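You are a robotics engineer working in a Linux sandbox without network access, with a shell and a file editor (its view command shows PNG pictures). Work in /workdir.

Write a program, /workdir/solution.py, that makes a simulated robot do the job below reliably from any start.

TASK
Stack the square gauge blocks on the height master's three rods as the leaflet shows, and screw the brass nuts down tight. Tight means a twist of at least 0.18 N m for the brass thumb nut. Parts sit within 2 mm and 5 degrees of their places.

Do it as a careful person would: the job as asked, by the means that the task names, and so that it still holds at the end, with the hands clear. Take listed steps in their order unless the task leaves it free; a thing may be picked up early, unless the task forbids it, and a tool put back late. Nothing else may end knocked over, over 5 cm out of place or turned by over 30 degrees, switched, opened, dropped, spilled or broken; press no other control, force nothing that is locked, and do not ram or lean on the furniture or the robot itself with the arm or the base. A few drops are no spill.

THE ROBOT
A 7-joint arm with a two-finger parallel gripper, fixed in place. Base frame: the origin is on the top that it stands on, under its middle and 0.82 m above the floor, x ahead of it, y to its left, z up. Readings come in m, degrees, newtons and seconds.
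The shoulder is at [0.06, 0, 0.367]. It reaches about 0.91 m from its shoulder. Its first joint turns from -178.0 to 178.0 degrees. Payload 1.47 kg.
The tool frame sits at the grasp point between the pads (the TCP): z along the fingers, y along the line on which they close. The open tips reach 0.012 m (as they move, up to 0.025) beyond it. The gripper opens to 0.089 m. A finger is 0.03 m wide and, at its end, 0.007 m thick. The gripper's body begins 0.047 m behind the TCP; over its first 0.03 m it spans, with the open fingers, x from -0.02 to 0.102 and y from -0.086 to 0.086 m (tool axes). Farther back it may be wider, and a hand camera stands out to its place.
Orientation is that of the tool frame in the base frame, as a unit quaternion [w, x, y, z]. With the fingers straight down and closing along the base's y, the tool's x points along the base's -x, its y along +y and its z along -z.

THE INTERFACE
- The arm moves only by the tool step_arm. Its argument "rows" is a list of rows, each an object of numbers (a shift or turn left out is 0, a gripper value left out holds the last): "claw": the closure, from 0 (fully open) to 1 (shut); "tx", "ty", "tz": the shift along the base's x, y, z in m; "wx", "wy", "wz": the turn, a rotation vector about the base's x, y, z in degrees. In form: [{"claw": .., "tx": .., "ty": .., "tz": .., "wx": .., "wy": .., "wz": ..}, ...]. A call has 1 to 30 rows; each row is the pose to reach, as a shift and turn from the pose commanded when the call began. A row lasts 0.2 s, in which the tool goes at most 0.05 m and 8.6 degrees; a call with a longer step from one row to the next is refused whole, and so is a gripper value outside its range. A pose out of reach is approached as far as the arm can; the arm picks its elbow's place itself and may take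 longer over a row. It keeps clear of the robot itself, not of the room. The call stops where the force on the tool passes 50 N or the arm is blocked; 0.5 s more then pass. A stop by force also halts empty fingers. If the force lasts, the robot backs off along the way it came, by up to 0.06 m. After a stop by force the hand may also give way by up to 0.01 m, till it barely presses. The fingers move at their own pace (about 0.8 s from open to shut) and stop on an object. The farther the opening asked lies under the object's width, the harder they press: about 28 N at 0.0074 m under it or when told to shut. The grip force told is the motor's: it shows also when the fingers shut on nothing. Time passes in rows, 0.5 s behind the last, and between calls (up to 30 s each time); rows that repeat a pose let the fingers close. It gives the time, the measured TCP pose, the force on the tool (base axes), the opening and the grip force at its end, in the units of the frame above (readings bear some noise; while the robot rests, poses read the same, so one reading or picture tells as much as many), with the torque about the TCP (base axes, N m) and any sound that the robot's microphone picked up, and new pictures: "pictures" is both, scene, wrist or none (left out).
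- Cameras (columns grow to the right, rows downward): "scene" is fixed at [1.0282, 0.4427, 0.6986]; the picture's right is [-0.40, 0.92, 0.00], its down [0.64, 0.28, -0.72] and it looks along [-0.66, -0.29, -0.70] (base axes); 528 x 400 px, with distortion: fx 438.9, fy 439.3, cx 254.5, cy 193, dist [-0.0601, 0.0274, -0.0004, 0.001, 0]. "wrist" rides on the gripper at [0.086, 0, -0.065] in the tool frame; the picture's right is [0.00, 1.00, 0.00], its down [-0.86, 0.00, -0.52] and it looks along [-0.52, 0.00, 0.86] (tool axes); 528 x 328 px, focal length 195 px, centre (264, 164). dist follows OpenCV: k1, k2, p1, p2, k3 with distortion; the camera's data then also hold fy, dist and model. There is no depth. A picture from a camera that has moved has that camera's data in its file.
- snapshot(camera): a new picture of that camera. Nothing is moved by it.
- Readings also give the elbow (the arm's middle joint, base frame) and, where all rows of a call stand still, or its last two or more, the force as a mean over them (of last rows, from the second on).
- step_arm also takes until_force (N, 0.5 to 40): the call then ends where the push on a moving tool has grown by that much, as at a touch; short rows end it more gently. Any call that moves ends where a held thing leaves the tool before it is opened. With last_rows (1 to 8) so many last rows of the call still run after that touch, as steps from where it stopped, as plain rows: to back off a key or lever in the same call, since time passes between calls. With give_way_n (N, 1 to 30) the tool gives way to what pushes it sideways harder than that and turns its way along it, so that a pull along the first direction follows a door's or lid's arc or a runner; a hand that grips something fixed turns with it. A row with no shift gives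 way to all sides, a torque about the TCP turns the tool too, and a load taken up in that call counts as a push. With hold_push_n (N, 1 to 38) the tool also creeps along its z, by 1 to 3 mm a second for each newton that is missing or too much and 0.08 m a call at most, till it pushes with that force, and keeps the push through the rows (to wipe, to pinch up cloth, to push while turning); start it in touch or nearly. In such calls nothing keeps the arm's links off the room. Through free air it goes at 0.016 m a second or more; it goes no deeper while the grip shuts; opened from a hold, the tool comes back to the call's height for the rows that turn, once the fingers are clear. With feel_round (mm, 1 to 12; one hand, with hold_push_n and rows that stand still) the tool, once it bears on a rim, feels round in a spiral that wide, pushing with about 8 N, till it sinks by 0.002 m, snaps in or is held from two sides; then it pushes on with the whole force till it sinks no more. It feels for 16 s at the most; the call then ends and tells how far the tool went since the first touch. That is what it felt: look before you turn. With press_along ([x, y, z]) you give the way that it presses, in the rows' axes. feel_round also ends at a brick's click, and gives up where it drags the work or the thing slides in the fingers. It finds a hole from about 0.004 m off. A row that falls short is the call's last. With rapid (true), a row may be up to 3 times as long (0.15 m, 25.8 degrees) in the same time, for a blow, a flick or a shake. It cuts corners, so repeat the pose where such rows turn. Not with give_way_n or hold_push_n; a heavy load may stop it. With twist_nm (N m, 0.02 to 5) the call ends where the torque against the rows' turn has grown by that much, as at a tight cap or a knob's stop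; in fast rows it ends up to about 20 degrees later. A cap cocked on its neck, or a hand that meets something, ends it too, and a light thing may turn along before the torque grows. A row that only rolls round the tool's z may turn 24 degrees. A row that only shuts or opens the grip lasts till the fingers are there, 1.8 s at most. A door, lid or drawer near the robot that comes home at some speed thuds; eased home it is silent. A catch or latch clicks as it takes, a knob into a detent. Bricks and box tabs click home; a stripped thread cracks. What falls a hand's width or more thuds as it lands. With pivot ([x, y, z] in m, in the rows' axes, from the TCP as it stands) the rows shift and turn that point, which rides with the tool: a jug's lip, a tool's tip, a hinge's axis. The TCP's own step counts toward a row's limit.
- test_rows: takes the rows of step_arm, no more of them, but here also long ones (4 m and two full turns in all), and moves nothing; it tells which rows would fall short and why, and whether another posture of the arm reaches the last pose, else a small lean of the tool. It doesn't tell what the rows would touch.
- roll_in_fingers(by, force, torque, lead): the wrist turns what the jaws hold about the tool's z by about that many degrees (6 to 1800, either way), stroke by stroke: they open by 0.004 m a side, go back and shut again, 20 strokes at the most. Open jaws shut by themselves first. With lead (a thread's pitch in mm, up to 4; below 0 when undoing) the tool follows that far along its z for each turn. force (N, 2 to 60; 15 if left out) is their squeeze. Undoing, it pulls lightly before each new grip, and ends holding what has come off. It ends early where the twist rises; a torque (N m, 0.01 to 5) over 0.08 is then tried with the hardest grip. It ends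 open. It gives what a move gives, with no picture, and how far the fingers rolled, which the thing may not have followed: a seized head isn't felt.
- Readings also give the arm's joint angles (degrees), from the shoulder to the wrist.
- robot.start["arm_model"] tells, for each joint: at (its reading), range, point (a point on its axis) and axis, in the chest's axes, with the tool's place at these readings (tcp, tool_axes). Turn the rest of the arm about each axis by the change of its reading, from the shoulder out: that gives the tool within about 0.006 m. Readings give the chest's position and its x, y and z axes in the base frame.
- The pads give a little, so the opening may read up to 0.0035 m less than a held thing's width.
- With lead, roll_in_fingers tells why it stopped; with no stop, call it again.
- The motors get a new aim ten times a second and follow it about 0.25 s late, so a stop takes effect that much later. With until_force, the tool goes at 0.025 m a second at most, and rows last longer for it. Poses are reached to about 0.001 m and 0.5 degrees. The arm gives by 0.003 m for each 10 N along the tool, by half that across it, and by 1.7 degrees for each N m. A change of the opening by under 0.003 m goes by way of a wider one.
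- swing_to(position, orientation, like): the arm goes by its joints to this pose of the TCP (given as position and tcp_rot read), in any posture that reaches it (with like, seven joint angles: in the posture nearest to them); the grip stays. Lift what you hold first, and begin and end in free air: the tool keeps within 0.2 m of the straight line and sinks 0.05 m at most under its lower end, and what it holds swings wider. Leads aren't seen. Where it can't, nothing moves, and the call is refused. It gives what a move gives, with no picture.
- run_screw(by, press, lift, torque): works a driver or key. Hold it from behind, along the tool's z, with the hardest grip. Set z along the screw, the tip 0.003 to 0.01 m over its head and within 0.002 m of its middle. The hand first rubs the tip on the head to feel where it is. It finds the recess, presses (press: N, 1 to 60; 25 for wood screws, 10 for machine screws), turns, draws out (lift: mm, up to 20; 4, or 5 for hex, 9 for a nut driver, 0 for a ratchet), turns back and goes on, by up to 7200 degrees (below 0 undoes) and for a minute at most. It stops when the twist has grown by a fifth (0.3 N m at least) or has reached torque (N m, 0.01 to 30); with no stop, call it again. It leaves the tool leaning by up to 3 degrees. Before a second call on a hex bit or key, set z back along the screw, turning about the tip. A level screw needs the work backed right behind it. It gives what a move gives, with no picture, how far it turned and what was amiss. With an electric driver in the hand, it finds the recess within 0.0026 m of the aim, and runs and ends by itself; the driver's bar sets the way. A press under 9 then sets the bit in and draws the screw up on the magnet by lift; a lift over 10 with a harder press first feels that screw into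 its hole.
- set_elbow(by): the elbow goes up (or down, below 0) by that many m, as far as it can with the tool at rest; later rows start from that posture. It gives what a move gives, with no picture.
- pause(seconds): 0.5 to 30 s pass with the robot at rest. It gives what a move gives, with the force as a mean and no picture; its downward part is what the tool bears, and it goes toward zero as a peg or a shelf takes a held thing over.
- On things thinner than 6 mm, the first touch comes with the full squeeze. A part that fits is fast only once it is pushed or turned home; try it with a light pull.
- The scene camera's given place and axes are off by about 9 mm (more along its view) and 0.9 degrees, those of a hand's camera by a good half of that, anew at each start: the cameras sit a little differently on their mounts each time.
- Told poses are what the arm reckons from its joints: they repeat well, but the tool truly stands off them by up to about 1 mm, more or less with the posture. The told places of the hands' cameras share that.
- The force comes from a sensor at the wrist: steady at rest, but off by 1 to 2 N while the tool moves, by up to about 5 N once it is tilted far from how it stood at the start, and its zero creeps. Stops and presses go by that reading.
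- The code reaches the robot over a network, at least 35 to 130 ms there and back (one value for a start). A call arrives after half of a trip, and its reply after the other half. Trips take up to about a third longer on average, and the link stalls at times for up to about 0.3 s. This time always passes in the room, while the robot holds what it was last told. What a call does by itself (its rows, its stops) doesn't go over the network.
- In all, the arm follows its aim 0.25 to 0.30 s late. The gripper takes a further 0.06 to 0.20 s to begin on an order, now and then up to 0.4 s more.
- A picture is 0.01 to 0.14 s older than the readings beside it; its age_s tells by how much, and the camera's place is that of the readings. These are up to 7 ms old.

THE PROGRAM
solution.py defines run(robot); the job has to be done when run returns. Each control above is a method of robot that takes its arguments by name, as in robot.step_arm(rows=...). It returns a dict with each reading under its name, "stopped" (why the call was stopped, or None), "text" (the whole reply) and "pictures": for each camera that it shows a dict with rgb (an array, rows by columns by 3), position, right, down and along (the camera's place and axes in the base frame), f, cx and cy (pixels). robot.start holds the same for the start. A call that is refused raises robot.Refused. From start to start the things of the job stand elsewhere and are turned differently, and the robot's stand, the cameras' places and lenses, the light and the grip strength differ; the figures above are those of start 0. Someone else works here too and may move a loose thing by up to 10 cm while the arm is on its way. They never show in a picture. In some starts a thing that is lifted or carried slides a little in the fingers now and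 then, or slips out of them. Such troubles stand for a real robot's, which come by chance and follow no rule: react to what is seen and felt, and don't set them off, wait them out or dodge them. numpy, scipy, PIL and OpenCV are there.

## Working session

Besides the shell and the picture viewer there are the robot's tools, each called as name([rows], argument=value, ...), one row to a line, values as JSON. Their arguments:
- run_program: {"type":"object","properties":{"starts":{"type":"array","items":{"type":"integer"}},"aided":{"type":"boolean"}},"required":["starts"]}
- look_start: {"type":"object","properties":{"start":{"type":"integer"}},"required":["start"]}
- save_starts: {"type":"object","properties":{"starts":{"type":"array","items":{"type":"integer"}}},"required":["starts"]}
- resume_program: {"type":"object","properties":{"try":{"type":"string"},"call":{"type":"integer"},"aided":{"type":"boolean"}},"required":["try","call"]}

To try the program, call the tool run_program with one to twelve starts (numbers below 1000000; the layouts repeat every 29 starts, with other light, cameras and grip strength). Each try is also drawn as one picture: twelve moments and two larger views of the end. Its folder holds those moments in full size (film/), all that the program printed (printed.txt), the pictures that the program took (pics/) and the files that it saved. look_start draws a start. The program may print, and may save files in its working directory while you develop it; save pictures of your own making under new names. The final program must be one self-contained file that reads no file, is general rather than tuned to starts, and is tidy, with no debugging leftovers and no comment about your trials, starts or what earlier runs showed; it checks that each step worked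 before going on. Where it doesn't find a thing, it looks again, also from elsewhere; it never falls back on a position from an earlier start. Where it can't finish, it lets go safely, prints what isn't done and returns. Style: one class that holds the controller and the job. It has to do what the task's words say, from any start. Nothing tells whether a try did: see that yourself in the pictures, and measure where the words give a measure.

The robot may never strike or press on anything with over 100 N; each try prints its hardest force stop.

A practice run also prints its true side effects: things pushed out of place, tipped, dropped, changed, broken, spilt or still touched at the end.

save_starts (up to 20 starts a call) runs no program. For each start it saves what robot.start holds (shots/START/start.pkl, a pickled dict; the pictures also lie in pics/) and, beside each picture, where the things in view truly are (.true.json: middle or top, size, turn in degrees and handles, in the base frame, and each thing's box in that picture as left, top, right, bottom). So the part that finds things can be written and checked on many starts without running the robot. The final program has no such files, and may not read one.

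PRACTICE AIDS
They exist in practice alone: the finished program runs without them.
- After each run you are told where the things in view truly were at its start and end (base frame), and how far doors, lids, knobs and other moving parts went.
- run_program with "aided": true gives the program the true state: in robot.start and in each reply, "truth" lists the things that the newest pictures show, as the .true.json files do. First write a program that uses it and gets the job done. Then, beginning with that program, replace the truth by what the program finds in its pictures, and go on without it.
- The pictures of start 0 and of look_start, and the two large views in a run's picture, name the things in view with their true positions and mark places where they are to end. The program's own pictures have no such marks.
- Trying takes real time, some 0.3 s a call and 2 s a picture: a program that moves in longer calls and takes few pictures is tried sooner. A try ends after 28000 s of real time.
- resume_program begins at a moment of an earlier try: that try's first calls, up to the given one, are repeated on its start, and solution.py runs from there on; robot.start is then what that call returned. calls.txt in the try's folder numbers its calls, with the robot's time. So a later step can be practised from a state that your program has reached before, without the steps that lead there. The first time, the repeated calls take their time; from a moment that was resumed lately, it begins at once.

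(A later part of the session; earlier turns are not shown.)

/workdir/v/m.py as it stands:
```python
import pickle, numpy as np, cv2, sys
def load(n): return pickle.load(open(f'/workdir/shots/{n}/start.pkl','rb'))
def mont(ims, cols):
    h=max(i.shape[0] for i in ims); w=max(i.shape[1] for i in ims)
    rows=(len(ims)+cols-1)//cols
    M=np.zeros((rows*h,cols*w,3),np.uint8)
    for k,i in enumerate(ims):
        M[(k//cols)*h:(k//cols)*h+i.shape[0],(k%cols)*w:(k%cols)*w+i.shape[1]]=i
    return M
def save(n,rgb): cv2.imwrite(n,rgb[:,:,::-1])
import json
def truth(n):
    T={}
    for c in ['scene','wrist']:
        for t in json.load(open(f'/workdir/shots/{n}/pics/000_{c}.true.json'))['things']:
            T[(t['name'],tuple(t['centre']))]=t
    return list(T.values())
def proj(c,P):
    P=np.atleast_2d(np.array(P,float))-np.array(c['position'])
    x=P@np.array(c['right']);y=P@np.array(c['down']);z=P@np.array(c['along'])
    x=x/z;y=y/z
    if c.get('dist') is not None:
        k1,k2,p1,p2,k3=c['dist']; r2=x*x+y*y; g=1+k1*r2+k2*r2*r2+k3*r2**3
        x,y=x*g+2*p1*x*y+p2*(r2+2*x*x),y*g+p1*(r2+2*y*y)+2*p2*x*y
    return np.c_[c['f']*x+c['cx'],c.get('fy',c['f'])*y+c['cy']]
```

run_program(starts=[0,1,2,3,4,5,7,11,13,14,20,27], aided=true)

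```text
start 0: the program ran to its end; ended at 67 s after 48 calls; force stops 0; side effects: none; picture: runs/013_start0/film.png
truly, at the start (base frame, m): master base middle [0.426, 0.155, 0.07], turned 51.0 degrees; square steel block middle [0.48, 0.334, 0.01], turned -139.0 degrees; square ceramic block middle [0.588, 0.198, 0.008], turned 179.0 degrees; square carbide block middle [0.291, 0.037, 0.005], turned -56.0 degrees; square steel block middle [0.384, 0.334, 0.015], turned 57.0 degrees; square ceramic block middle [0.255, 0.003, 0.013], turned -7.0 degrees; square carbide block middle [0.665, 0.373, 0.008], turned -65.0 degrees; square steel block middle [0.613, 0.468, 0.025], turned 178.0 degrees; square ceramic block middle [0.251, 0.083, 0.018], turned -23.0 degrees; square carbide block middle [0.534, 0.434, 0.01], turned -108.0 degrees; brass thumb nut middle [0.439, 0.376, 0.007], turned 29.0 degrees; brass thumb nut middle [0.547, 0.35, 0.007], turned -17.0 degrees; brass thumb nut middle [0.608, 0.282, 0.007], turned 102.0 degrees
truly, at the end (base frame, m): master base middle [0.426, 0.155, 0.07], turned 51.0 degrees; square steel block middle [0.48, 0.334, 0.01], turned -139.0 degrees; square ceramic block middle [0.588, 0.198, 0.008], turned 179.0 degrees; square carbide block middle [0.291, 0.037, 0.005], turned -56.0 degrees; square steel block middle [0.384, 0.334, 0.015], turned 57.0 degrees; square ceramic block middle [0.255, 0.003, 0.013], turned -7.0 degrees; square carbide block middle [0.665, 0.373, 0.008], turned -65.0 degrees; square steel block middle [0.613, 0.468, 0.025], turned 178.0 degrees; square ceramic block middle [0.251, 0.083, 0.018], turned -23.0 degrees; square carbide block middle [0.534, 0.434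, 0.01], turned -108.0 degrees; brass thumb nut middle [0.439, 0.376, 0.007], turned 29.0 degrees; brass thumb nut middle [0.547, 0.35, 0.007], turned -17.0 degrees; brass thumb nut middle [0.608, 0.282, 0.007], turned 102.0 degrees; leaflet middle [0.299, 0.467, 0.133], turned 39.0 degrees
   via 0.05 0.1
   via 0 0.05
   via 0.05 0
   via 0 0.1
21 views 66.6

start 1: the program ran to its end; ended at 66 s after 51 calls; force stops 0; side effects: none; picture: runs/013_start1/film.png
truly, at the start (base frame, m): master base middle [0.523, -0.252, 0.07], turned 78.0 degrees; square steel block middle [0.266, -0.217, 0.01], turned -16.0 degrees; square ceramic block middle [0.666, -0.231, 0.008], turned 104.0 degrees; square carbide block middle [0.621, -0.079, 0.005], turned -75.0 degrees; square steel block middle [0.724, -0.019, 0.015], turned -125.0 degrees; square ceramic block middle [0.384, -0.267, 0.013], turned 67.0 degrees; square carbide block middle [0.717, -0.077, 0.008], turned 97.0 degrees; square steel block middle [0.796, -0.042, 0.025], turned -94.0 degrees; square ceramic block middle [0.665, -0.278, 0.018], turned -55.0 degrees; square carbide block middle [0.73, -0.185, 0.01], turned -74.0 degrees; brass thumb nut middle [0.354, -0.196, 0.007], turned 44.0 degrees; brass thumb nut middle [0.43, -0.164, 0.007], turned 72.0 degrees; brass thumb nut middle [0.787, -0.284, 0.007], turned -21.0 degrees
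truly, at the end (base frame, m): master base middle [0.523, -0.252, 0.07], turned 78.0 degrees; square steel block middle [0.266, -0.217, 0.01], turned -16.0 degrees; square ceramic block middle [0.666, -0.231, 0.008], turned 104.0 degrees; square carbide block middle [0.621, -0.079, 0.005], turned -75.0 degrees; square steel block middle [0.724, -0.019, 0.015], turned -125.0 degrees; square ceramic block middle [0.384, -0.267, 0.013], turned 67.0 degrees; square carbide block middle [0.717, -0.077, 0.008], turned 97.0 degrees; square steel block middle [0.796, -0.042, 0.025], turned -94.0 degrees; square ceramic block middle [0.665, -0.278, 0.018], turned -55.0 degrees; square carbide block middle [0.73, -0.185, 0.01], turned -74.0 degrees; brass thumb nut middle [0.354, -0.196, 0.007], turned 44.0 degrees; brass thumb nut middle [0.43, -0.164, 0.007], turned 72.0 degrees; brass thumb nut middle [0.787, -0.284, 0.007], turned -21.0 degrees; leaflet middle [0.42, 0.08, 0.133], turned 4.0 degrees
   via 0 0.05
   via 0 0.05
   cannot look part -3 5 [ 0.8  -0.04  0.02]
   poorly seen [ 0.796 -0.042  0.025] 4
24 views 65.7

start 2: the program ran to its end; ended at 71 s after 55 calls; force stops 0; side effects: none; picture: runs/013_start2/film.png
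truly, at the start (base frame, m): master base middle [0.42, -0.17, 0.07], turned 0.0 degrees; square steel block middle [0.32, -0.052, 0.01], turned 83.0 degrees; square ceramic block middle [0.445, -0.267, 0.008], turned 92.0 degrees; square carbide block middle [0.283, -0.223, 0.005], turned 172.0 degrees; square steel block middle [0.692, -0.149, 0.015], turned -152.0 degrees; square ceramic block middle [0.479, -0.094, 0.013], turned 96.0 degrees; square carbide block middle [0.527, -0.037, 0.008], turned 174.0 degrees; square steel block middle [0.675, -0.225, 0.025], turned -171.0 degrees; square ceramic block middle [0.285, -0.279, 0.018], turned 26.0 degrees; square carbide block middle [0.598, -0.255, 0.01], turned -95.0 degrees; brass thumb nut middle [0.235, -0.145, 0.007], turned -83.0 degrees; brass thumb nut middle [0.372, -0.246, 0.007], turned 33.0 degrees; brass thumb nut middle [0.219, -0.059, 0.007], turned -161.0 degrees; leaflet middle [0.453, 0.103, 0.133], turned -1.0 degrees
truly, at the end (base frame, m): master base middle [0.42, -0.17, 0.07], turned 0.0 degrees; square steel block middle [0.32, -0.052, 0.01], turned 83.0 degrees; square ceramic block middle [0.445, -0.267, 0.008], turned 92.0 degrees; square carbide block middle [0.283, -0.223, 0.005], turned 172.0 degrees; square steel block middle [0.692, -0.149, 0.015], turned -152.0 degrees; square ceramic block middle [0.479, -0.094, 0.013], turned 96.0 degrees; square carbide block middle [0.527, -0.037, 0.008], turned 174.0 degrees; square steel block middle [0.675, -0.225, 0.025], turned -171.0 degrees; square ceramic block middle [0.285, -0.279, 0.018], turned 26.0 degrees; square carbide block middle [0.598, -0.255, 0.01], turned -95.0 degrees; brass thumb nut middle [0.235, -0.145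, 0.007], turned -83.0 degrees; brass thumb nut middle [0.372, -0.246, 0.007], turned 33.0 degrees; brass thumb nut middle [0.219, -0.059, 0.007], turned -161.0 degrees; leaflet middle [0.453, 0.103, 0.133], turned -1.0 degrees
   via 0 0.05
   via 0 0.05
   via 0 0.05
   cannot look part -20 31 [ 0.22 -0.06  0.01]
   cannot look part -20 50 [ 0.22 -0.06  0.01]
   refused it found no way there; nothing moved
   cannot look part -65 31 [ 0.22 -0.06  0.01]
   poorly seen [ 0.219 -0.059  0.007] 1
   via 0 0.05
   via 0 0.05
   odd None [-39.   8.   1. 144.  10.  28. -99.] [ -26.    8.  -12.  144.   14.   29. -101.] [ 0.0005  0.0005 -0.0005]
24 views 71.1

start 3: the program ran to its end; ended at 71 s after 51 calls; force stops 0; side effects: none; picture: runs/013_start3/film.png
truly, at the start (base frame, m): master base middle [0.439, 0.261, 0.07], turned 52.0 degrees; square steel block middle [0.335, 0.156, 0.01], turned 155.0 degrees; square ceramic block middle [0.503, 0.449, 0.008], turned 3.0 degrees; square carbide block middle [0.271, 0.177, 0.005], turned -13.0 degrees; square steel block middle [0.341, 0.39, 0.015], turned -101.0 degrees; square ceramic block middle [0.372, 0.083, 0.013], turned -37.0 degrees; square carbide block middle [0.616, 0.408, 0.008], turned 52.0 degrees; square steel block middle [0.568, 0.372, 0.025], turned -68.0 degrees; square ceramic block middle [0.376, 0.434, 0.018], turned 28.0 degrees; square carbide block middle [0.587, 0.49, 0.01], turned 34.0 degrees; brass thumb nut middle [0.225, 0.042, 0.007], turned -163.0 degrees; brass thumb nut middle [0.656, 0.481, 0.007], turned -22.0 degrees; brass thumb nut middle [0.582, 0.269, 0.007], turned -62.0 degrees; leaflet middle [0.178, 0.431, 0.133], turned 45.0 degrees
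truly, at the end (base frame, m): master base middle [0.439, 0.261, 0.07], turned 52.0 degrees; square steel block middle [0.335, 0.156, 0.01], turned 155.0 degrees; square ceramic block middle [0.503, 0.449, 0.008], turned 3.0 degrees; square carbide block middle [0.271, 0.177, 0.005], turned -13.0 degrees; square steel block middle [0.341, 0.39, 0.015], turned -101.0 degrees; square ceramic block middle [0.372, 0.083, 0.013], turned -37.0 degrees; square carbide block middle [0.616, 0.408, 0.008], turned 52.0 degrees; square steel block middle [0.568, 0.372, 0.025], turned -68.0 degrees; square ceramic block middle [0.376, 0.434, 0.018], turned 28.0 degrees; square carbide block middle [0.587, 0.49, 0.01], turned 34.0 degrees; brass thumb nut middle [0.225, 0.042, 0.007], turned -163.0 degrees; brass thumb nut middle [0.656, 0.481, 0.007], turned -22.0 degrees; brass thumb nut middle [0.582, 0.269, 0.007], turned -62.0 degrees; leaflet middle [0.178, 0.431, 0.133], turned 45.0 degrees
   odd None [ 40.  -3.   1. 128.  26.  28. -44.] [ 31.  -2.  10. 128.  27.  28. -44.] [-0.0004  0.0006  0.0002]
   via 0 0.05
   via 0.05 0
   cannot look part 39 5 [0.66 0.48 0.01]
   via 0 0.05
   cannot look part -6 5 [0.66 0.48 0.01]
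   poorly seen [0.656 0.481 0.007] 4
   via 0 0.05
   cannot look part 14 31 [0.22 0.04 0.01]
   cannot look part 14 50 [0.22 0.04 0.01]
   poorly seen [0.225 0.042 0.007] 3
23 views 71.2

start 4: the program ran to its end; ended at 86 s after 60 calls; force stops 0; side effects: none; picture: runs/013_start4/film.png
truly, at the start (base frame, m): master base middle [0.425, 0.255, 0.07], turned 43.0 degrees; square steel block middle [0.306, 0.158, 0.01], turned 90.0 degrees; square ceramic block middle [0.617, 0.331, 0.008], turned -4.0 degrees; square carbide block middle [0.49, 0.147, 0.005], turned -72.0 degrees; square steel block middle [0.49, 0.473, 0.015], turned -51.0 degrees; square ceramic block middle [0.586, 0.278, 0.013], turned -125.0 degrees; square carbide block middle [0.358, 0.3, 0.008], turned -6.0 degrees; square steel block middle [0.692, 0.419, 0.025], turned -77.0 degrees; square ceramic block middle [0.443, 0.166, 0.018], turned -46.0 degrees; square carbide block middle [0.492, 0.39, 0.01], turned -124.0 degrees; brass thumb nut middle [0.224, 0.075, 0.007], turned 140.0 degrees; brass thumb nut middle [0.533, 0.238, 0.007], turned 4.0 degrees; brass thumb nut middle [0.533, 0.362, 0.007], turned -69.0 degrees; leaflet middle [0.255, 0.485, 0.133], turned 43.0 degrees
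truly, at the end (base frame, m): master base middle [0.425, 0.255, 0.07], turned 43.0 degrees; square steel block middle [0.306, 0.158, 0.01], turned 90.0 degrees; square carbide block middle [0.49, 0.147, 0.005], turned -72.0 degrees; square steel block middle [0.49, 0.473, 0.015], turned -51.0 degrees; square ceramic block middle [0.586, 0.278, 0.013], turned -125.0 degrees; square carbide block middle [0.358, 0.3, 0.008], turned -6.0 degrees; square steel block middle [0.692, 0.419, 0.025], turned -77.0 degrees; square ceramic block middle [0.443, 0.166, 0.018], turned -46.0 degrees; square carbide block middle [0.492, 0.39, 0.01], turned -124.0 degrees; brass thumb nut middle [0.224, 0.075, 0.007], turned 140.0 degrees; brass thumb nut middle [0.533, 0.238, 0.007], turned 4.0 degrees; brass thumb nut middle [0.533, 0.362, 0.007], turned -69.0 degrees; leaflet middle [0.255, 0.485, 0.133], turned 43.0 degrees
   odd None [ 47.  -6.  -1. 123. -26.  71. 114.] [ 39.  -6.   6. 123. -25.  71. 113.] [-0.0001 -0.0003  0.0002]
   odd None [ 40.  -3.   1. 129.  27.  28. -44.] [ 28.  -3.  13. 128.  27.  28. -45.] [-0.0006 -0.0001 -0.0001]
   odd None [ 36.   5.  -1. 139. -13.  26.  42.] [ 27.   5.   8. 139. -16.  27.  43.] [-0.0004 -0.0002  0.    ]
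   via 0.05 0
   via 0.05 0.05
   via 0.05 0.05
   poorly seen [0.692 0.419 0.025] 5
   via 0 0.1
   odd None [   5.   -1.    1.  157.   16.   54. -167.] [  23.   -1.  -18.  157.   16.   53. -167.] [-0.0003  0.0004  0.    ]
   cannot look part 25 31 [0.22 0.08 0.01]
   cannot look part 25 50 [0.22 0.08 0.01]
   poorly seen [0.224 0.075 0.007] 3
   via 0 0.05
26 views 86.1

start 5: the program ran to its end; ended at 66 s after 54 calls; force stops 0; side effects: none; picture: runs/013_start5/film.png
truly, at the start (base frame, m): master base middle [0.388, 0.183, 0.07], turned 52.0 degrees; square steel block middle [0.163, -0.009, 0.01], turned 116.0 degrees; square ceramic block middle [0.315, 0.256, 0.008], turned -110.0 degrees; square carbide block middle [0.5, 0.291, 0.005], turned -132.0 degrees; square steel block middle [0.528, 0.326, 0.015], turned 164.0 degrees; square ceramic block middle [0.274, 0.185, 0.013], turned 153.0 degrees; square carbide block middle [0.459, 0.378, 0.008], turned 120.0 degrees; square steel block middle [0.631, 0.311, 0.025], turned -53.0 degrees; square ceramic block middle [0.313, 0.024, 0.018], turned 131.0 degrees; square carbide block middle [0.417, 0.093, 0.01], turned 69.0 degrees; brass thumb nut middle [0.185, 0.124, 0.007], turned 49.0 degrees; brass thumb nut middle [0.6, 0.275, 0.007], turned 71.0 degrees; brass thumb nut middle [0.408, 0.324, 0.007], turned 88.0 degrees
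truly, at the end (base frame, m): master base middle [0.388, 0.183, 0.07], turned 52.0 degrees; square steel block middle [0.163, -0.009, 0.01], turned 116.0 degrees; square ceramic block middle [0.315, 0.256, 0.008], turned -110.0 degrees; square carbide block middle [0.5, 0.291, 0.005], turned -132.0 degrees; square steel block middle [0.528, 0.326, 0.015], turned 164.0 degrees; square ceramic block middle [0.274, 0.185, 0.013], turned 153.0 degrees; square carbide block middle [0.459, 0.378, 0.008], turned 120.0 degrees; square steel block middle [0.631, 0.311, 0.025], turned -53.0 degrees; square ceramic block middle [0.313, 0.024, 0.018], turned 131.0 degrees; square carbide block middle [0.417, 0.093, 0.01], turned 69.0 degrees; brass thumb nut middle [0.185, 0.124, 0.007], turned 49.0 degrees; brass thumb nut middle [0.6, 0.275, 0.007], turned 71.0 degrees; brass thumb nut middle [0.408, 0.324, 0.007], turned 88.0 degrees; leaflet middle [0.225, 0.421, 0.133], turned 42.0 degrees
   cannot look part -5 31 [ 0.16 -0.01  0.01]
   refused it found no way there; nothing moved
   cannot look part -5 50 [ 0.16 -0.01  0.01]
   refused it found no way there; nothing moved
   cannot look part -50 31 [ 0.16 -0.01  0.01]
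   refused it found no way there; nothing moved
   refused it found no way there; nothing moved
   refused it found no way there; nothing moved
   cannot look part -50 50 [ 0.16 -0.01  0.01]
   poorly seen [ 0.163 -0.009  0.01 ] 0
   via 0 0.05
   odd None [ 53.  73.  -6.  46. -40.  85. 124.] [ 54.  74.  -8.  44. -38.  85. 123.] [-0.001   0.0022  0.0012]
   via 0.05 0
   via 0 0.1
   cannot look part 45 31 [0.18 0.12 0.01]
   cannot look part 45 50 [0.18 0.12 0.01]
   refused it found no way there; nothing moved
   cannot look part 0 31 [0.18 0.12 0.01]
   poorly seen [0.185 0.124 0.007] 2
22 views 65.9

start 7: the program ran to its end; ended at 70 s after 47 calls; force stops 0; side effects: none; picture: runs/013_start7/film.png
truly, at the start (base frame, m): master base middle [0.227, -0.408, 0.07], turned -49.0 degrees; square steel block middle [-0.051, -0.242, 0.01], turned -118.0 degrees; square ceramic block middle [0.427, -0.407, 0.008], turned 72.0 degrees; square carbide block middle [0.002, -0.216, 0.005], turned -128.0 degrees; square steel block middle [0.387, -0.601, 0.015], turned -89.0 degrees; square ceramic block middle [0.175, -0.235, 0.013], turned -68.0 degrees; square carbide block middle [0.402, -0.457, 0.008], turned -134.0 degrees; square steel block middle [0.341, -0.305, 0.025], turned -98.0 degrees; square ceramic block middle [0.129, -0.427, 0.018], turned 30.0 degrees; square carbide block middle [0.328, -0.569, 0.01], turned -154.0 degrees; brass thumb nut middle [0.267, -0.308, 0.007], turned -164.0 degrees; brass thumb nut middle [0.048, -0.258, 0.007], turned -125.0 degrees; brass thumb nut middle [0.107, -0.323, 0.007], turned -86.0 degrees; leaflet middle [0.468, -0.209, 0.133], turned -44.0 degrees
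truly, at the end (base frame, m): master base middle [0.227, -0.408, 0.07], turned -49.0 degrees; square steel block middle [-0.051, -0.242, 0.01], turned -118.0 degrees; square ceramic block middle [0.427, -0.407, 0.008], turned 72.0 degrees; square carbide block middle [0.002, -0.216, 0.005], turned -128.0 degrees; square steel block middle [0.387, -0.601, 0.015], turned -89.0 degrees; square ceramic block middle [0.175, -0.235, 0.013], turned -68.0 degrees; square carbide block middle [0.402, -0.457, 0.008], turned -134.0 degrees; square steel block middle [0.341, -0.305, 0.025], turned -98.0 degrees; square ceramic block middle [0.129, -0.427, 0.018], turned 30.0 degrees; square carbide block middle [0.328, -0.569, 0.01], turned -154.0 degrees; brass thumb nut middle [0.267, -0.308, 0.007], turned -164.0 degrees; brass thumb nut middle [0.048, -0.258, 0.007], turned -125.0 degrees; brass thumb nut middle [0.107, -0.323, 0.007], turned -86.0 degrees; leaflet middle [0.468, -0.209, 0.133], turned -44.0 degrees
   via 0 0.05
   via 0 0.05
22 views 70.2

start 11: the program ran to its end; ended at 71 s after 53 calls; force stops 0; side effects: none; picture: runs/013_start11/film.png
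truly, at the start (base frame, m): master base middle [0.22, -0.49, 0.07], turned -41.0 degrees; square steel block middle [0.151, -0.533, 0.01], turned 1.0 degrees; square ceramic block middle [0.353, -0.556, 0.008], turned -121.0 degrees; square carbide block middle [0.043, -0.215, 0.005], turned 98.0 degrees; square steel block middle [0.512, -0.554, 0.015], turned -83.0 degrees; square ceramic block middle [0.027, -0.384, 0.013], turned 55.0 degrees; square carbide block middle [0.442, -0.473, 0.008], turned -73.0 degrees; square steel block middle [0.284, -0.687, 0.025], turned 150.0 degrees; square ceramic block middle [0.127, -0.23, 0.018], turned -76.0 degrees; square carbide block middle [0.309, -0.465, 0.01], turned -176.0 degrees; brass thumb nut middle [0.164, -0.263, 0.007], turned 148.0 degrees; brass thumb nut middle [0.284, -0.343, 0.007], turned -97.0 degrees; brass thumb nut middle [0.263, -0.406, 0.007], turned -63.0 degrees; leaflet middle [0.387, -0.189, 0.133], turned -49.0 degrees
truly, at the end (base frame, m): master base middle [0.22, -0.49, 0.07], turned -41.0 degrees; square steel block middle [0.151, -0.533, 0.01], turned 1.0 degrees; square ceramic block middle [0.353, -0.556, 0.008], turned -121.0 degrees; square carbide block middle [0.043, -0.215, 0.005], turned 98.0 degrees; square steel block middle [0.512, -0.554, 0.015], turned -83.0 degrees; square ceramic block middle [0.027, -0.384, 0.013], turned 55.0 degrees; square carbide block middle [0.442, -0.473, 0.008], turned -73.0 degrees; square steel block middle [0.284, -0.687, 0.025], turned 150.0 degrees; square ceramic block middle [0.127, -0.23, 0.018], turned -76.0 degrees; square carbide block middle [0.309, -0.465, 0.01], turned -176.0 degrees; brass thumb nut middle [0.164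, -0.263, 0.007], turned 148.0 degrees; brass thumb nut middle [0.284, -0.343, 0.007], turned -97.0 degrees; brass thumb nut middle [0.263, -0.406, 0.007], turned -63.0 degrees
   refused it found no way there; nothing moved
   refused it found no way there; nothing moved
   odd None [-76.   4.  -1. 151. -17.  55. 166.] [-67.   4. -10. 151. -16.  54. 165.] [ 0.0002 -0.0004 -0.0002]
   cannot look part -94 31 [ 0.04 -0.22  0.  ]
   cannot look part -94 50 [ 0.04 -0.22  0.  ]
   poorly seen [ 0.043 -0.215  0.005] 3
   via 0.05 0
   via 0 0.1
24 views 70.9

start 13: the program ran to its end; ended at 55 s after 39 calls; force stops 0; side effects: none; picture: runs/013_start13/film.png
truly, at the start (base frame, m): master base middle [0.127, 0.348, 0.07], turned -100.0 degrees; square steel block middle [0.227, 0.208, 0.01], turned 67.0 degrees; square ceramic block middle [0.333, 0.312, 0.008], turned 90.0 degrees; square carbide block middle [0.281, 0.228, 0.005], turned 94.0 degrees; square steel block middle [0.3, 0.606, 0.015], turned 70.0 degrees; square ceramic block middle [0.306, 0.183, 0.013], turned -20.0 degrees; square carbide block middle [0.193, 0.601, 0.008], turned -7.0 degrees; square steel block middle [0.256, 0.389, 0.025], turned 61.0 degrees; square ceramic block middle [0.215, 0.541, 0.018], turned -51.0 degrees; square carbide block middle [0.306, 0.41, 0.01], turned 3.0 degrees; brass thumb nut middle [0.327, 0.555, 0.007], turned -107.0 degrees; brass thumb nut middle [0.225, 0.27, 0.007], turned 64.0 degrees; brass thumb nut middle [0.296, 0.481, 0.007], turned -147.0 degrees; leaflet middle [-0.078, 0.494, 0.133], turned 79.0 degrees
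truly, at the end (base frame, m): master base middle [0.127, 0.348, 0.07], turned -100.0 degrees; square steel block middle [0.227, 0.208, 0.01], turned 67.0 degrees; square ceramic block middle [0.333, 0.312, 0.008], turned 90.0 degrees; square carbide block middle [0.281, 0.228, 0.005], turned 94.0 degrees; square steel block middle [0.3, 0.606, 0.015], turned 70.0 degrees; square ceramic block middle [0.306, 0.183, 0.013], turned -20.0 degrees; square carbide block middle [0.193, 0.601, 0.008], turned -7.0 degrees; square steel block middle [0.256, 0.389, 0.025], turned 61.0 degrees; square ceramic block middle [0.215, 0.541, 0.018], turned -51.0 degrees; square carbide block middle [0.306, 0.41, 0.01], turned 3.0 degrees; brass thumb nut middle [0.327, 0.555, 0.007], turned -107.0 degrees; brass thumb nut middle [0.225, 0.27, 0.007], turned 64.0 degrees; brass thumb nut middle [0.296, 0.481, 0.007], turned -147.0 degrees
   odd None [ 84.  -3.   1. 129.  27.  28. -44.] [ 76.  -3.  10. 129.  27.  28. -44.] [0.0001 0.0004 0.    ]
19 views 55.1

start 14: the program ran to its end; ended at 66 s after 48 calls; force stops 0; side effects: none; picture: runs/013_start14/film.png
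truly, at the start (base frame, m): master base middle [0.39, 0.341, 0.07], turned 50.0 degrees; square steel block middle [0.154, 0.099, 0.01], turned -7.0 degrees; square ceramic block middle [0.47, 0.504, 0.008], turned 120.0 degrees; square carbide block middle [0.323, 0.145, 0.005], turned -61.0 degrees; square steel block middle [0.413, 0.544, 0.015], turned -120.0 degrees; square ceramic block middle [0.29, 0.396, 0.013], turned -121.0 degrees; square carbide block middle [0.396, 0.612, 0.008], turned 49.0 degrees; square steel block middle [0.397, 0.464, 0.025], turned 122.0 degrees; square ceramic block middle [0.206, 0.172, 0.018], turned 90.0 degrees; square carbide block middle [0.559, 0.463, 0.01], turned 23.0 degrees; brass thumb nut middle [0.584, 0.395, 0.007], turned 112.0 degrees; brass thumb nut middle [0.518, 0.426, 0.007], turned -11.0 degrees; brass thumb nut middle [0.252, 0.274, 0.007], turned -46.0 degrees
truly, at the end (base frame, m): master base middle [0.39, 0.341, 0.07], turned 50.0 degrees; square steel block middle [0.154, 0.099, 0.01], turned -7.0 degrees; square ceramic block middle [0.47, 0.504, 0.008], turned 120.0 degrees; square carbide block middle [0.323, 0.145, 0.005], turned -61.0 degrees; square steel block middle [0.413, 0.544, 0.015], turned -120.0 degrees; square ceramic block middle [0.29, 0.396, 0.013], turned -121.0 degrees; square carbide block middle [0.396, 0.612, 0.008], turned 49.0 degrees; square steel block middle [0.397, 0.464, 0.025], turned 122.0 degrees; square ceramic block middle [0.206, 0.172, 0.018], turned 90.0 degrees; square carbide block middle [0.559, 0.463, 0.01], turned 23.0 degrees; brass thumb nut middle [0.584, 0.395, 0.007], turned 112.0 degrees; brass thumb nut middle [0.518, 0.426, 0.007],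 turned -11.0 degrees; brass thumb nut middle [0.252, 0.274, 0.007], turned -46.0 degrees
   odd None [ 51.  -2.   1. 128.  26.  28. -44.] [ 42.  -2.  10. 128.  27.  28. -44.] [-0.0003  0.0004 -0.0006]
   refused it found no way there; nothing moved
   cannot look part 47 31 [0.15 0.1  0.01]
   refused it found no way there; nothing moved
   cannot look part 47 50 [0.15 0.1  0.01]
   refused it found no way there; nothing moved
   cannot look part 2 31 [0.15 0.1  0.01]
   refused it found no way there; nothing moved
   refused it found no way there; nothing moved
   cannot look part 2 50 [0.15 0.1  0.01]
   poorly seen [0.154 0.099 0.01 ] 0
21 views 65.7

start 20: the program ran to its end; ended at 73 s after 48 calls; force stops 0; side effects: none; picture: runs/013_start20/film.png
truly, at the start (base frame, m): master base middle [0.449, -0.237, 0.07], turned -88.0 degrees; square steel block middle [0.347, -0.3, 0.01], turned 78.0 degrees; square ceramic block middle [0.681, -0.219, 0.008], turned 117.0 degrees; square carbide block middle [0.316, -0.127, 0.005], turned 168.0 degrees; square steel block middle [0.479, -0.081, 0.015], turned 47.0 degrees; square ceramic block middle [0.302, -0.214, 0.013], turned 100.0 degrees; square carbide block middle [0.641, -0.318, 0.008], turned 157.0 degrees; square steel block middle [0.53, -0.184, 0.025], turned -62.0 degrees; square ceramic block middle [0.2, -0.158, 0.018], turned 159.0 degrees; square carbide block middle [0.742, -0.186, 0.01], turned -34.0 degrees; brass thumb nut middle [0.405, -0.071, 0.007], turned -106.0 degrees; brass thumb nut middle [0.253, -0.32, 0.007], turned 147.0 degrees; brass thumb nut middle [0.553, -0.24, 0.007], turned 129.0 degrees; leaflet middle [0.533, 0.086, 0.133], turned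 -8.0 degrees
truly, at the end (base frame, m): master base middle [0.449, -0.237, 0.07], turned -88.0 degrees; square steel block middle [0.347, -0.3, 0.01], turned 78.0 degrees; square ceramic block middle [0.681, -0.219, 0.008], turned 117.0 degrees; square carbide block middle [0.316, -0.127, 0.005], turned 168.0 degrees; square steel block middle [0.479, -0.081, 0.015], turned 47.0 degrees; square ceramic block middle [0.302, -0.214, 0.013], turned 100.0 degrees; square carbide block middle [0.641, -0.318, 0.008], turned 157.0 degrees; square steel block middle [0.53, -0.184, 0.025], turned -62.0 degrees; square ceramic block middle [0.2, -0.158, 0.018], turned 159.0 degrees; square carbide block middle [0.742, -0.186, 0.01], turned -34.0 degrees; brass thumb nut middle [0.405, -0.071, 0.007], turned -106.0 degrees; brass thumb nut middle [0.253, -0.32, 0.007], turned 147.0 degrees; brass thumb nut middle [0.553, -0.24, 0.007], turned 129.0 degrees; leaflet middle [0.533, 0.086, 0.133], turned -8.0 degrees
   via 0.05 0.05
   via 0.05 0
   odd None [ -12.    1.    0.  152.    7.   30. -141.] [ -33.    2.   22.  152.    6.   30. -140.] [-0.0002  0.0001 -0.0004]
   odd None [-11.   2.  -0. 152.  -7.  31. 141.] [-22.   2.  10. 152.  -8.  30. 142.] [ 0.0005 -0.0006 -0.0002]
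22 views 72.5

start 27: the program ran to its end; ended at 81 s after 60 calls; force stops 0; side effects: none; picture: runs/013_start27/film.png
truly, at the start (base frame, m): master base middle [0.134, 0.414, 0.07], turned 100.0 degrees; square steel block middle [0.24, 0.412, 0.01], turned -113.0 degrees; square ceramic block middle [0.313, 0.757, 0.008], turned -47.0 degrees; square carbide block middle [0.243, 0.325, 0.005], turned -76.0 degrees; square steel block middle [0.242, 0.717, 0.015], turned 2.0 degrees; square ceramic block middle [0.109, 0.243, 0.013], turned 44.0 degrees; square carbide block middle [0.196, 0.564, 0.008], turned -122.0 degrees; square steel block middle [0.286, 0.671, 0.025], turned -130.0 degrees; square ceramic block middle [0.319, 0.242, 0.018], turned 20.0 degrees; square carbide block middle [0.276, 0.507, 0.01], turned 156.0 degrees; brass thumb nut middle [0.242, 0.561, 0.007], turned -87.0 degrees; brass thumb nut middle [0.09, 0.575, 0.007], turned -138.0 degrees; brass thumb nut middle [0.178, 0.715, 0.007], turned -57.0 degrees; leaflet middle [-0.066, 0.553, 0.133], turned 87.0 degrees
truly, at the end (base frame, m): master base middle [0.134, 0.414, 0.07], turned 100.0 degrees; square steel block middle [0.24, 0.412, 0.01], turned -113.0 degrees; square ceramic block middle [0.313, 0.757, 0.008], turned -47.0 degrees; square carbide block middle [0.243, 0.325, 0.005], turned -76.0 degrees; square steel block middle [0.242, 0.717, 0.015], turned 2.0 degrees; square ceramic block middle [0.109, 0.243, 0.013], turned 44.0 degrees; square carbide block middle [0.196, 0.564, 0.008], turned -122.0 degrees; square steel block middle [0.286, 0.671, 0.025], turned -130.0 degrees; square ceramic block middle [0.319, 0.242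, 0.018], turned 20.0 degrees; square carbide block middle [0.276, 0.507, 0.01], turned 156.0 degrees; brass thumb nut middle [0.242, 0.561, 0.007], turned -87.0 degrees; brass thumb nut middle [0.09, 0.575, 0.007], turned -138.0 degrees; brass thumb nut middle [0.178, 0.715, 0.007], turned -57.0 degrees; leaflet middle [-0.066, 0.553, 0.133], turned 87.0 degrees
   odd None [ 85.  -3.   1. 128.  27.  28. -45.] [ 74.  -3.  12. 129.  28.  28. -45.] [-0.0002 -0.0007 -0.0005]
   cannot look part 72 5 [0.31 0.76 0.01]
   via 0 0.05
   cannot look part 27 5 [0.31 0.76 0.01]
   poorly seen [0.313 0.757 0.008] 4
   via 0 0.1
   via 0.05 0.05
   via 0 0.05
   via 0 0.05
   cannot look part 79 31 [0.11 0.24 0.01]
   cannot look part 79 50 [0.11 0.24 0.01]
27 views 80.8
```

```bash
cd /workdir/v; cat > d.py <<'EOF'
import sys,glob; sys.path.insert(0,'/workdir/dev')
from m import mont,save
import pickle,numpy as np
np.set_printoptions(precision=3,suppress=True,linewidth=220)
def data(run='013'):
    for f in sorted(glob.glob(f'/workdir/runs/{run}_start*/log.pkl'),key=lambda f:int(f.split('start')[1].split('/')[0])):
        yield int(f.split('start')[1].split('/')[0]),pickle.load(open(f,'rb'))
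EOF
python -c "
from d import *
ims=[]
for n,D in data():
    if n in (0,2,5,11): ims+=[l['pic']['rgb'] for l in D['log'][:3]]
    print(n,{k:v for k,v in D['log'][0]['pic'].items() if k in('f','cx','cy','age_s')},[int(np.percentile(l['pic']['rgb'],80)) for l in D['log'][:8]])
save('a.png',mont(ims,3))
"
```

```text
0 {'f': 195.1, 'cx': 264.0, 'cy': 164.0, 'age_s': 0.075} [197, 191, 192, 207, 187, 221, 188, 211]
1 {'f': 195.1, 'cx': 264.0, 'cy': 164.0, 'age_s': 0.027} [184, 189, 198, 198, 207, 187, 191, 192]
2 {'f': 195.1, 'cx': 264.0, 'cy': 164.0, 'age_s': 0.034} [246, 240, 241, 254, 236, 255, 249, 251]
3 {'f': 195.1, 'cx': 264.0, 'cy': 164.0, 'age_s': 0.021} [255, 255, 248, 249, 249, 255, 252, 254]
4 {'f': 195.1, 'cx': 264.0, 'cy': 164.0, 'age_s': 0.024} [222, 228, 244, 241, 226, 234, 218, 215]
5 {'f': 195.1, 'cx': 264.0, 'cy': 164.0, 'age_s': 0.035} [200, 189, 187, 189, 195, 207, 188, 203]
7 {'f': 195.1, 'cx': 264.0, 'cy': 164.0, 'age_s': 0.022} [191, 201, 198, 187, 194, 202, 202, 199]
11 {'f': 195.1, 'cx': 264.0, 'cy': 164.0, 'age_s': 0.016} [181, 177, 182, 159, 163, 201, 168, 181]
13 {'f': 195.1, 'cx': 264.0, 'cy': 164.0, 'age_s': 0.042} [214, 223, 207, 196, 246, 213, 232, 218]
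14 {'f': 195.1, 'cx': 264.0, 'cy': 164.0, 'age_s': 0.032} [208, 226, 218, 203, 210, 215, 215, 218]
20 {'f': 195.1, 'cx': 264.0, 'cy': 164.0, 'age_s': 0.052} [204, 198, 214, 227, 215, 196, 230, 210]
27 {'f': 195.1, 'cx': 264.0, 'cy': 164.0, 'age_s': 0.026} [195, 209, 209, 208, 212, 190, 222, 211]
```

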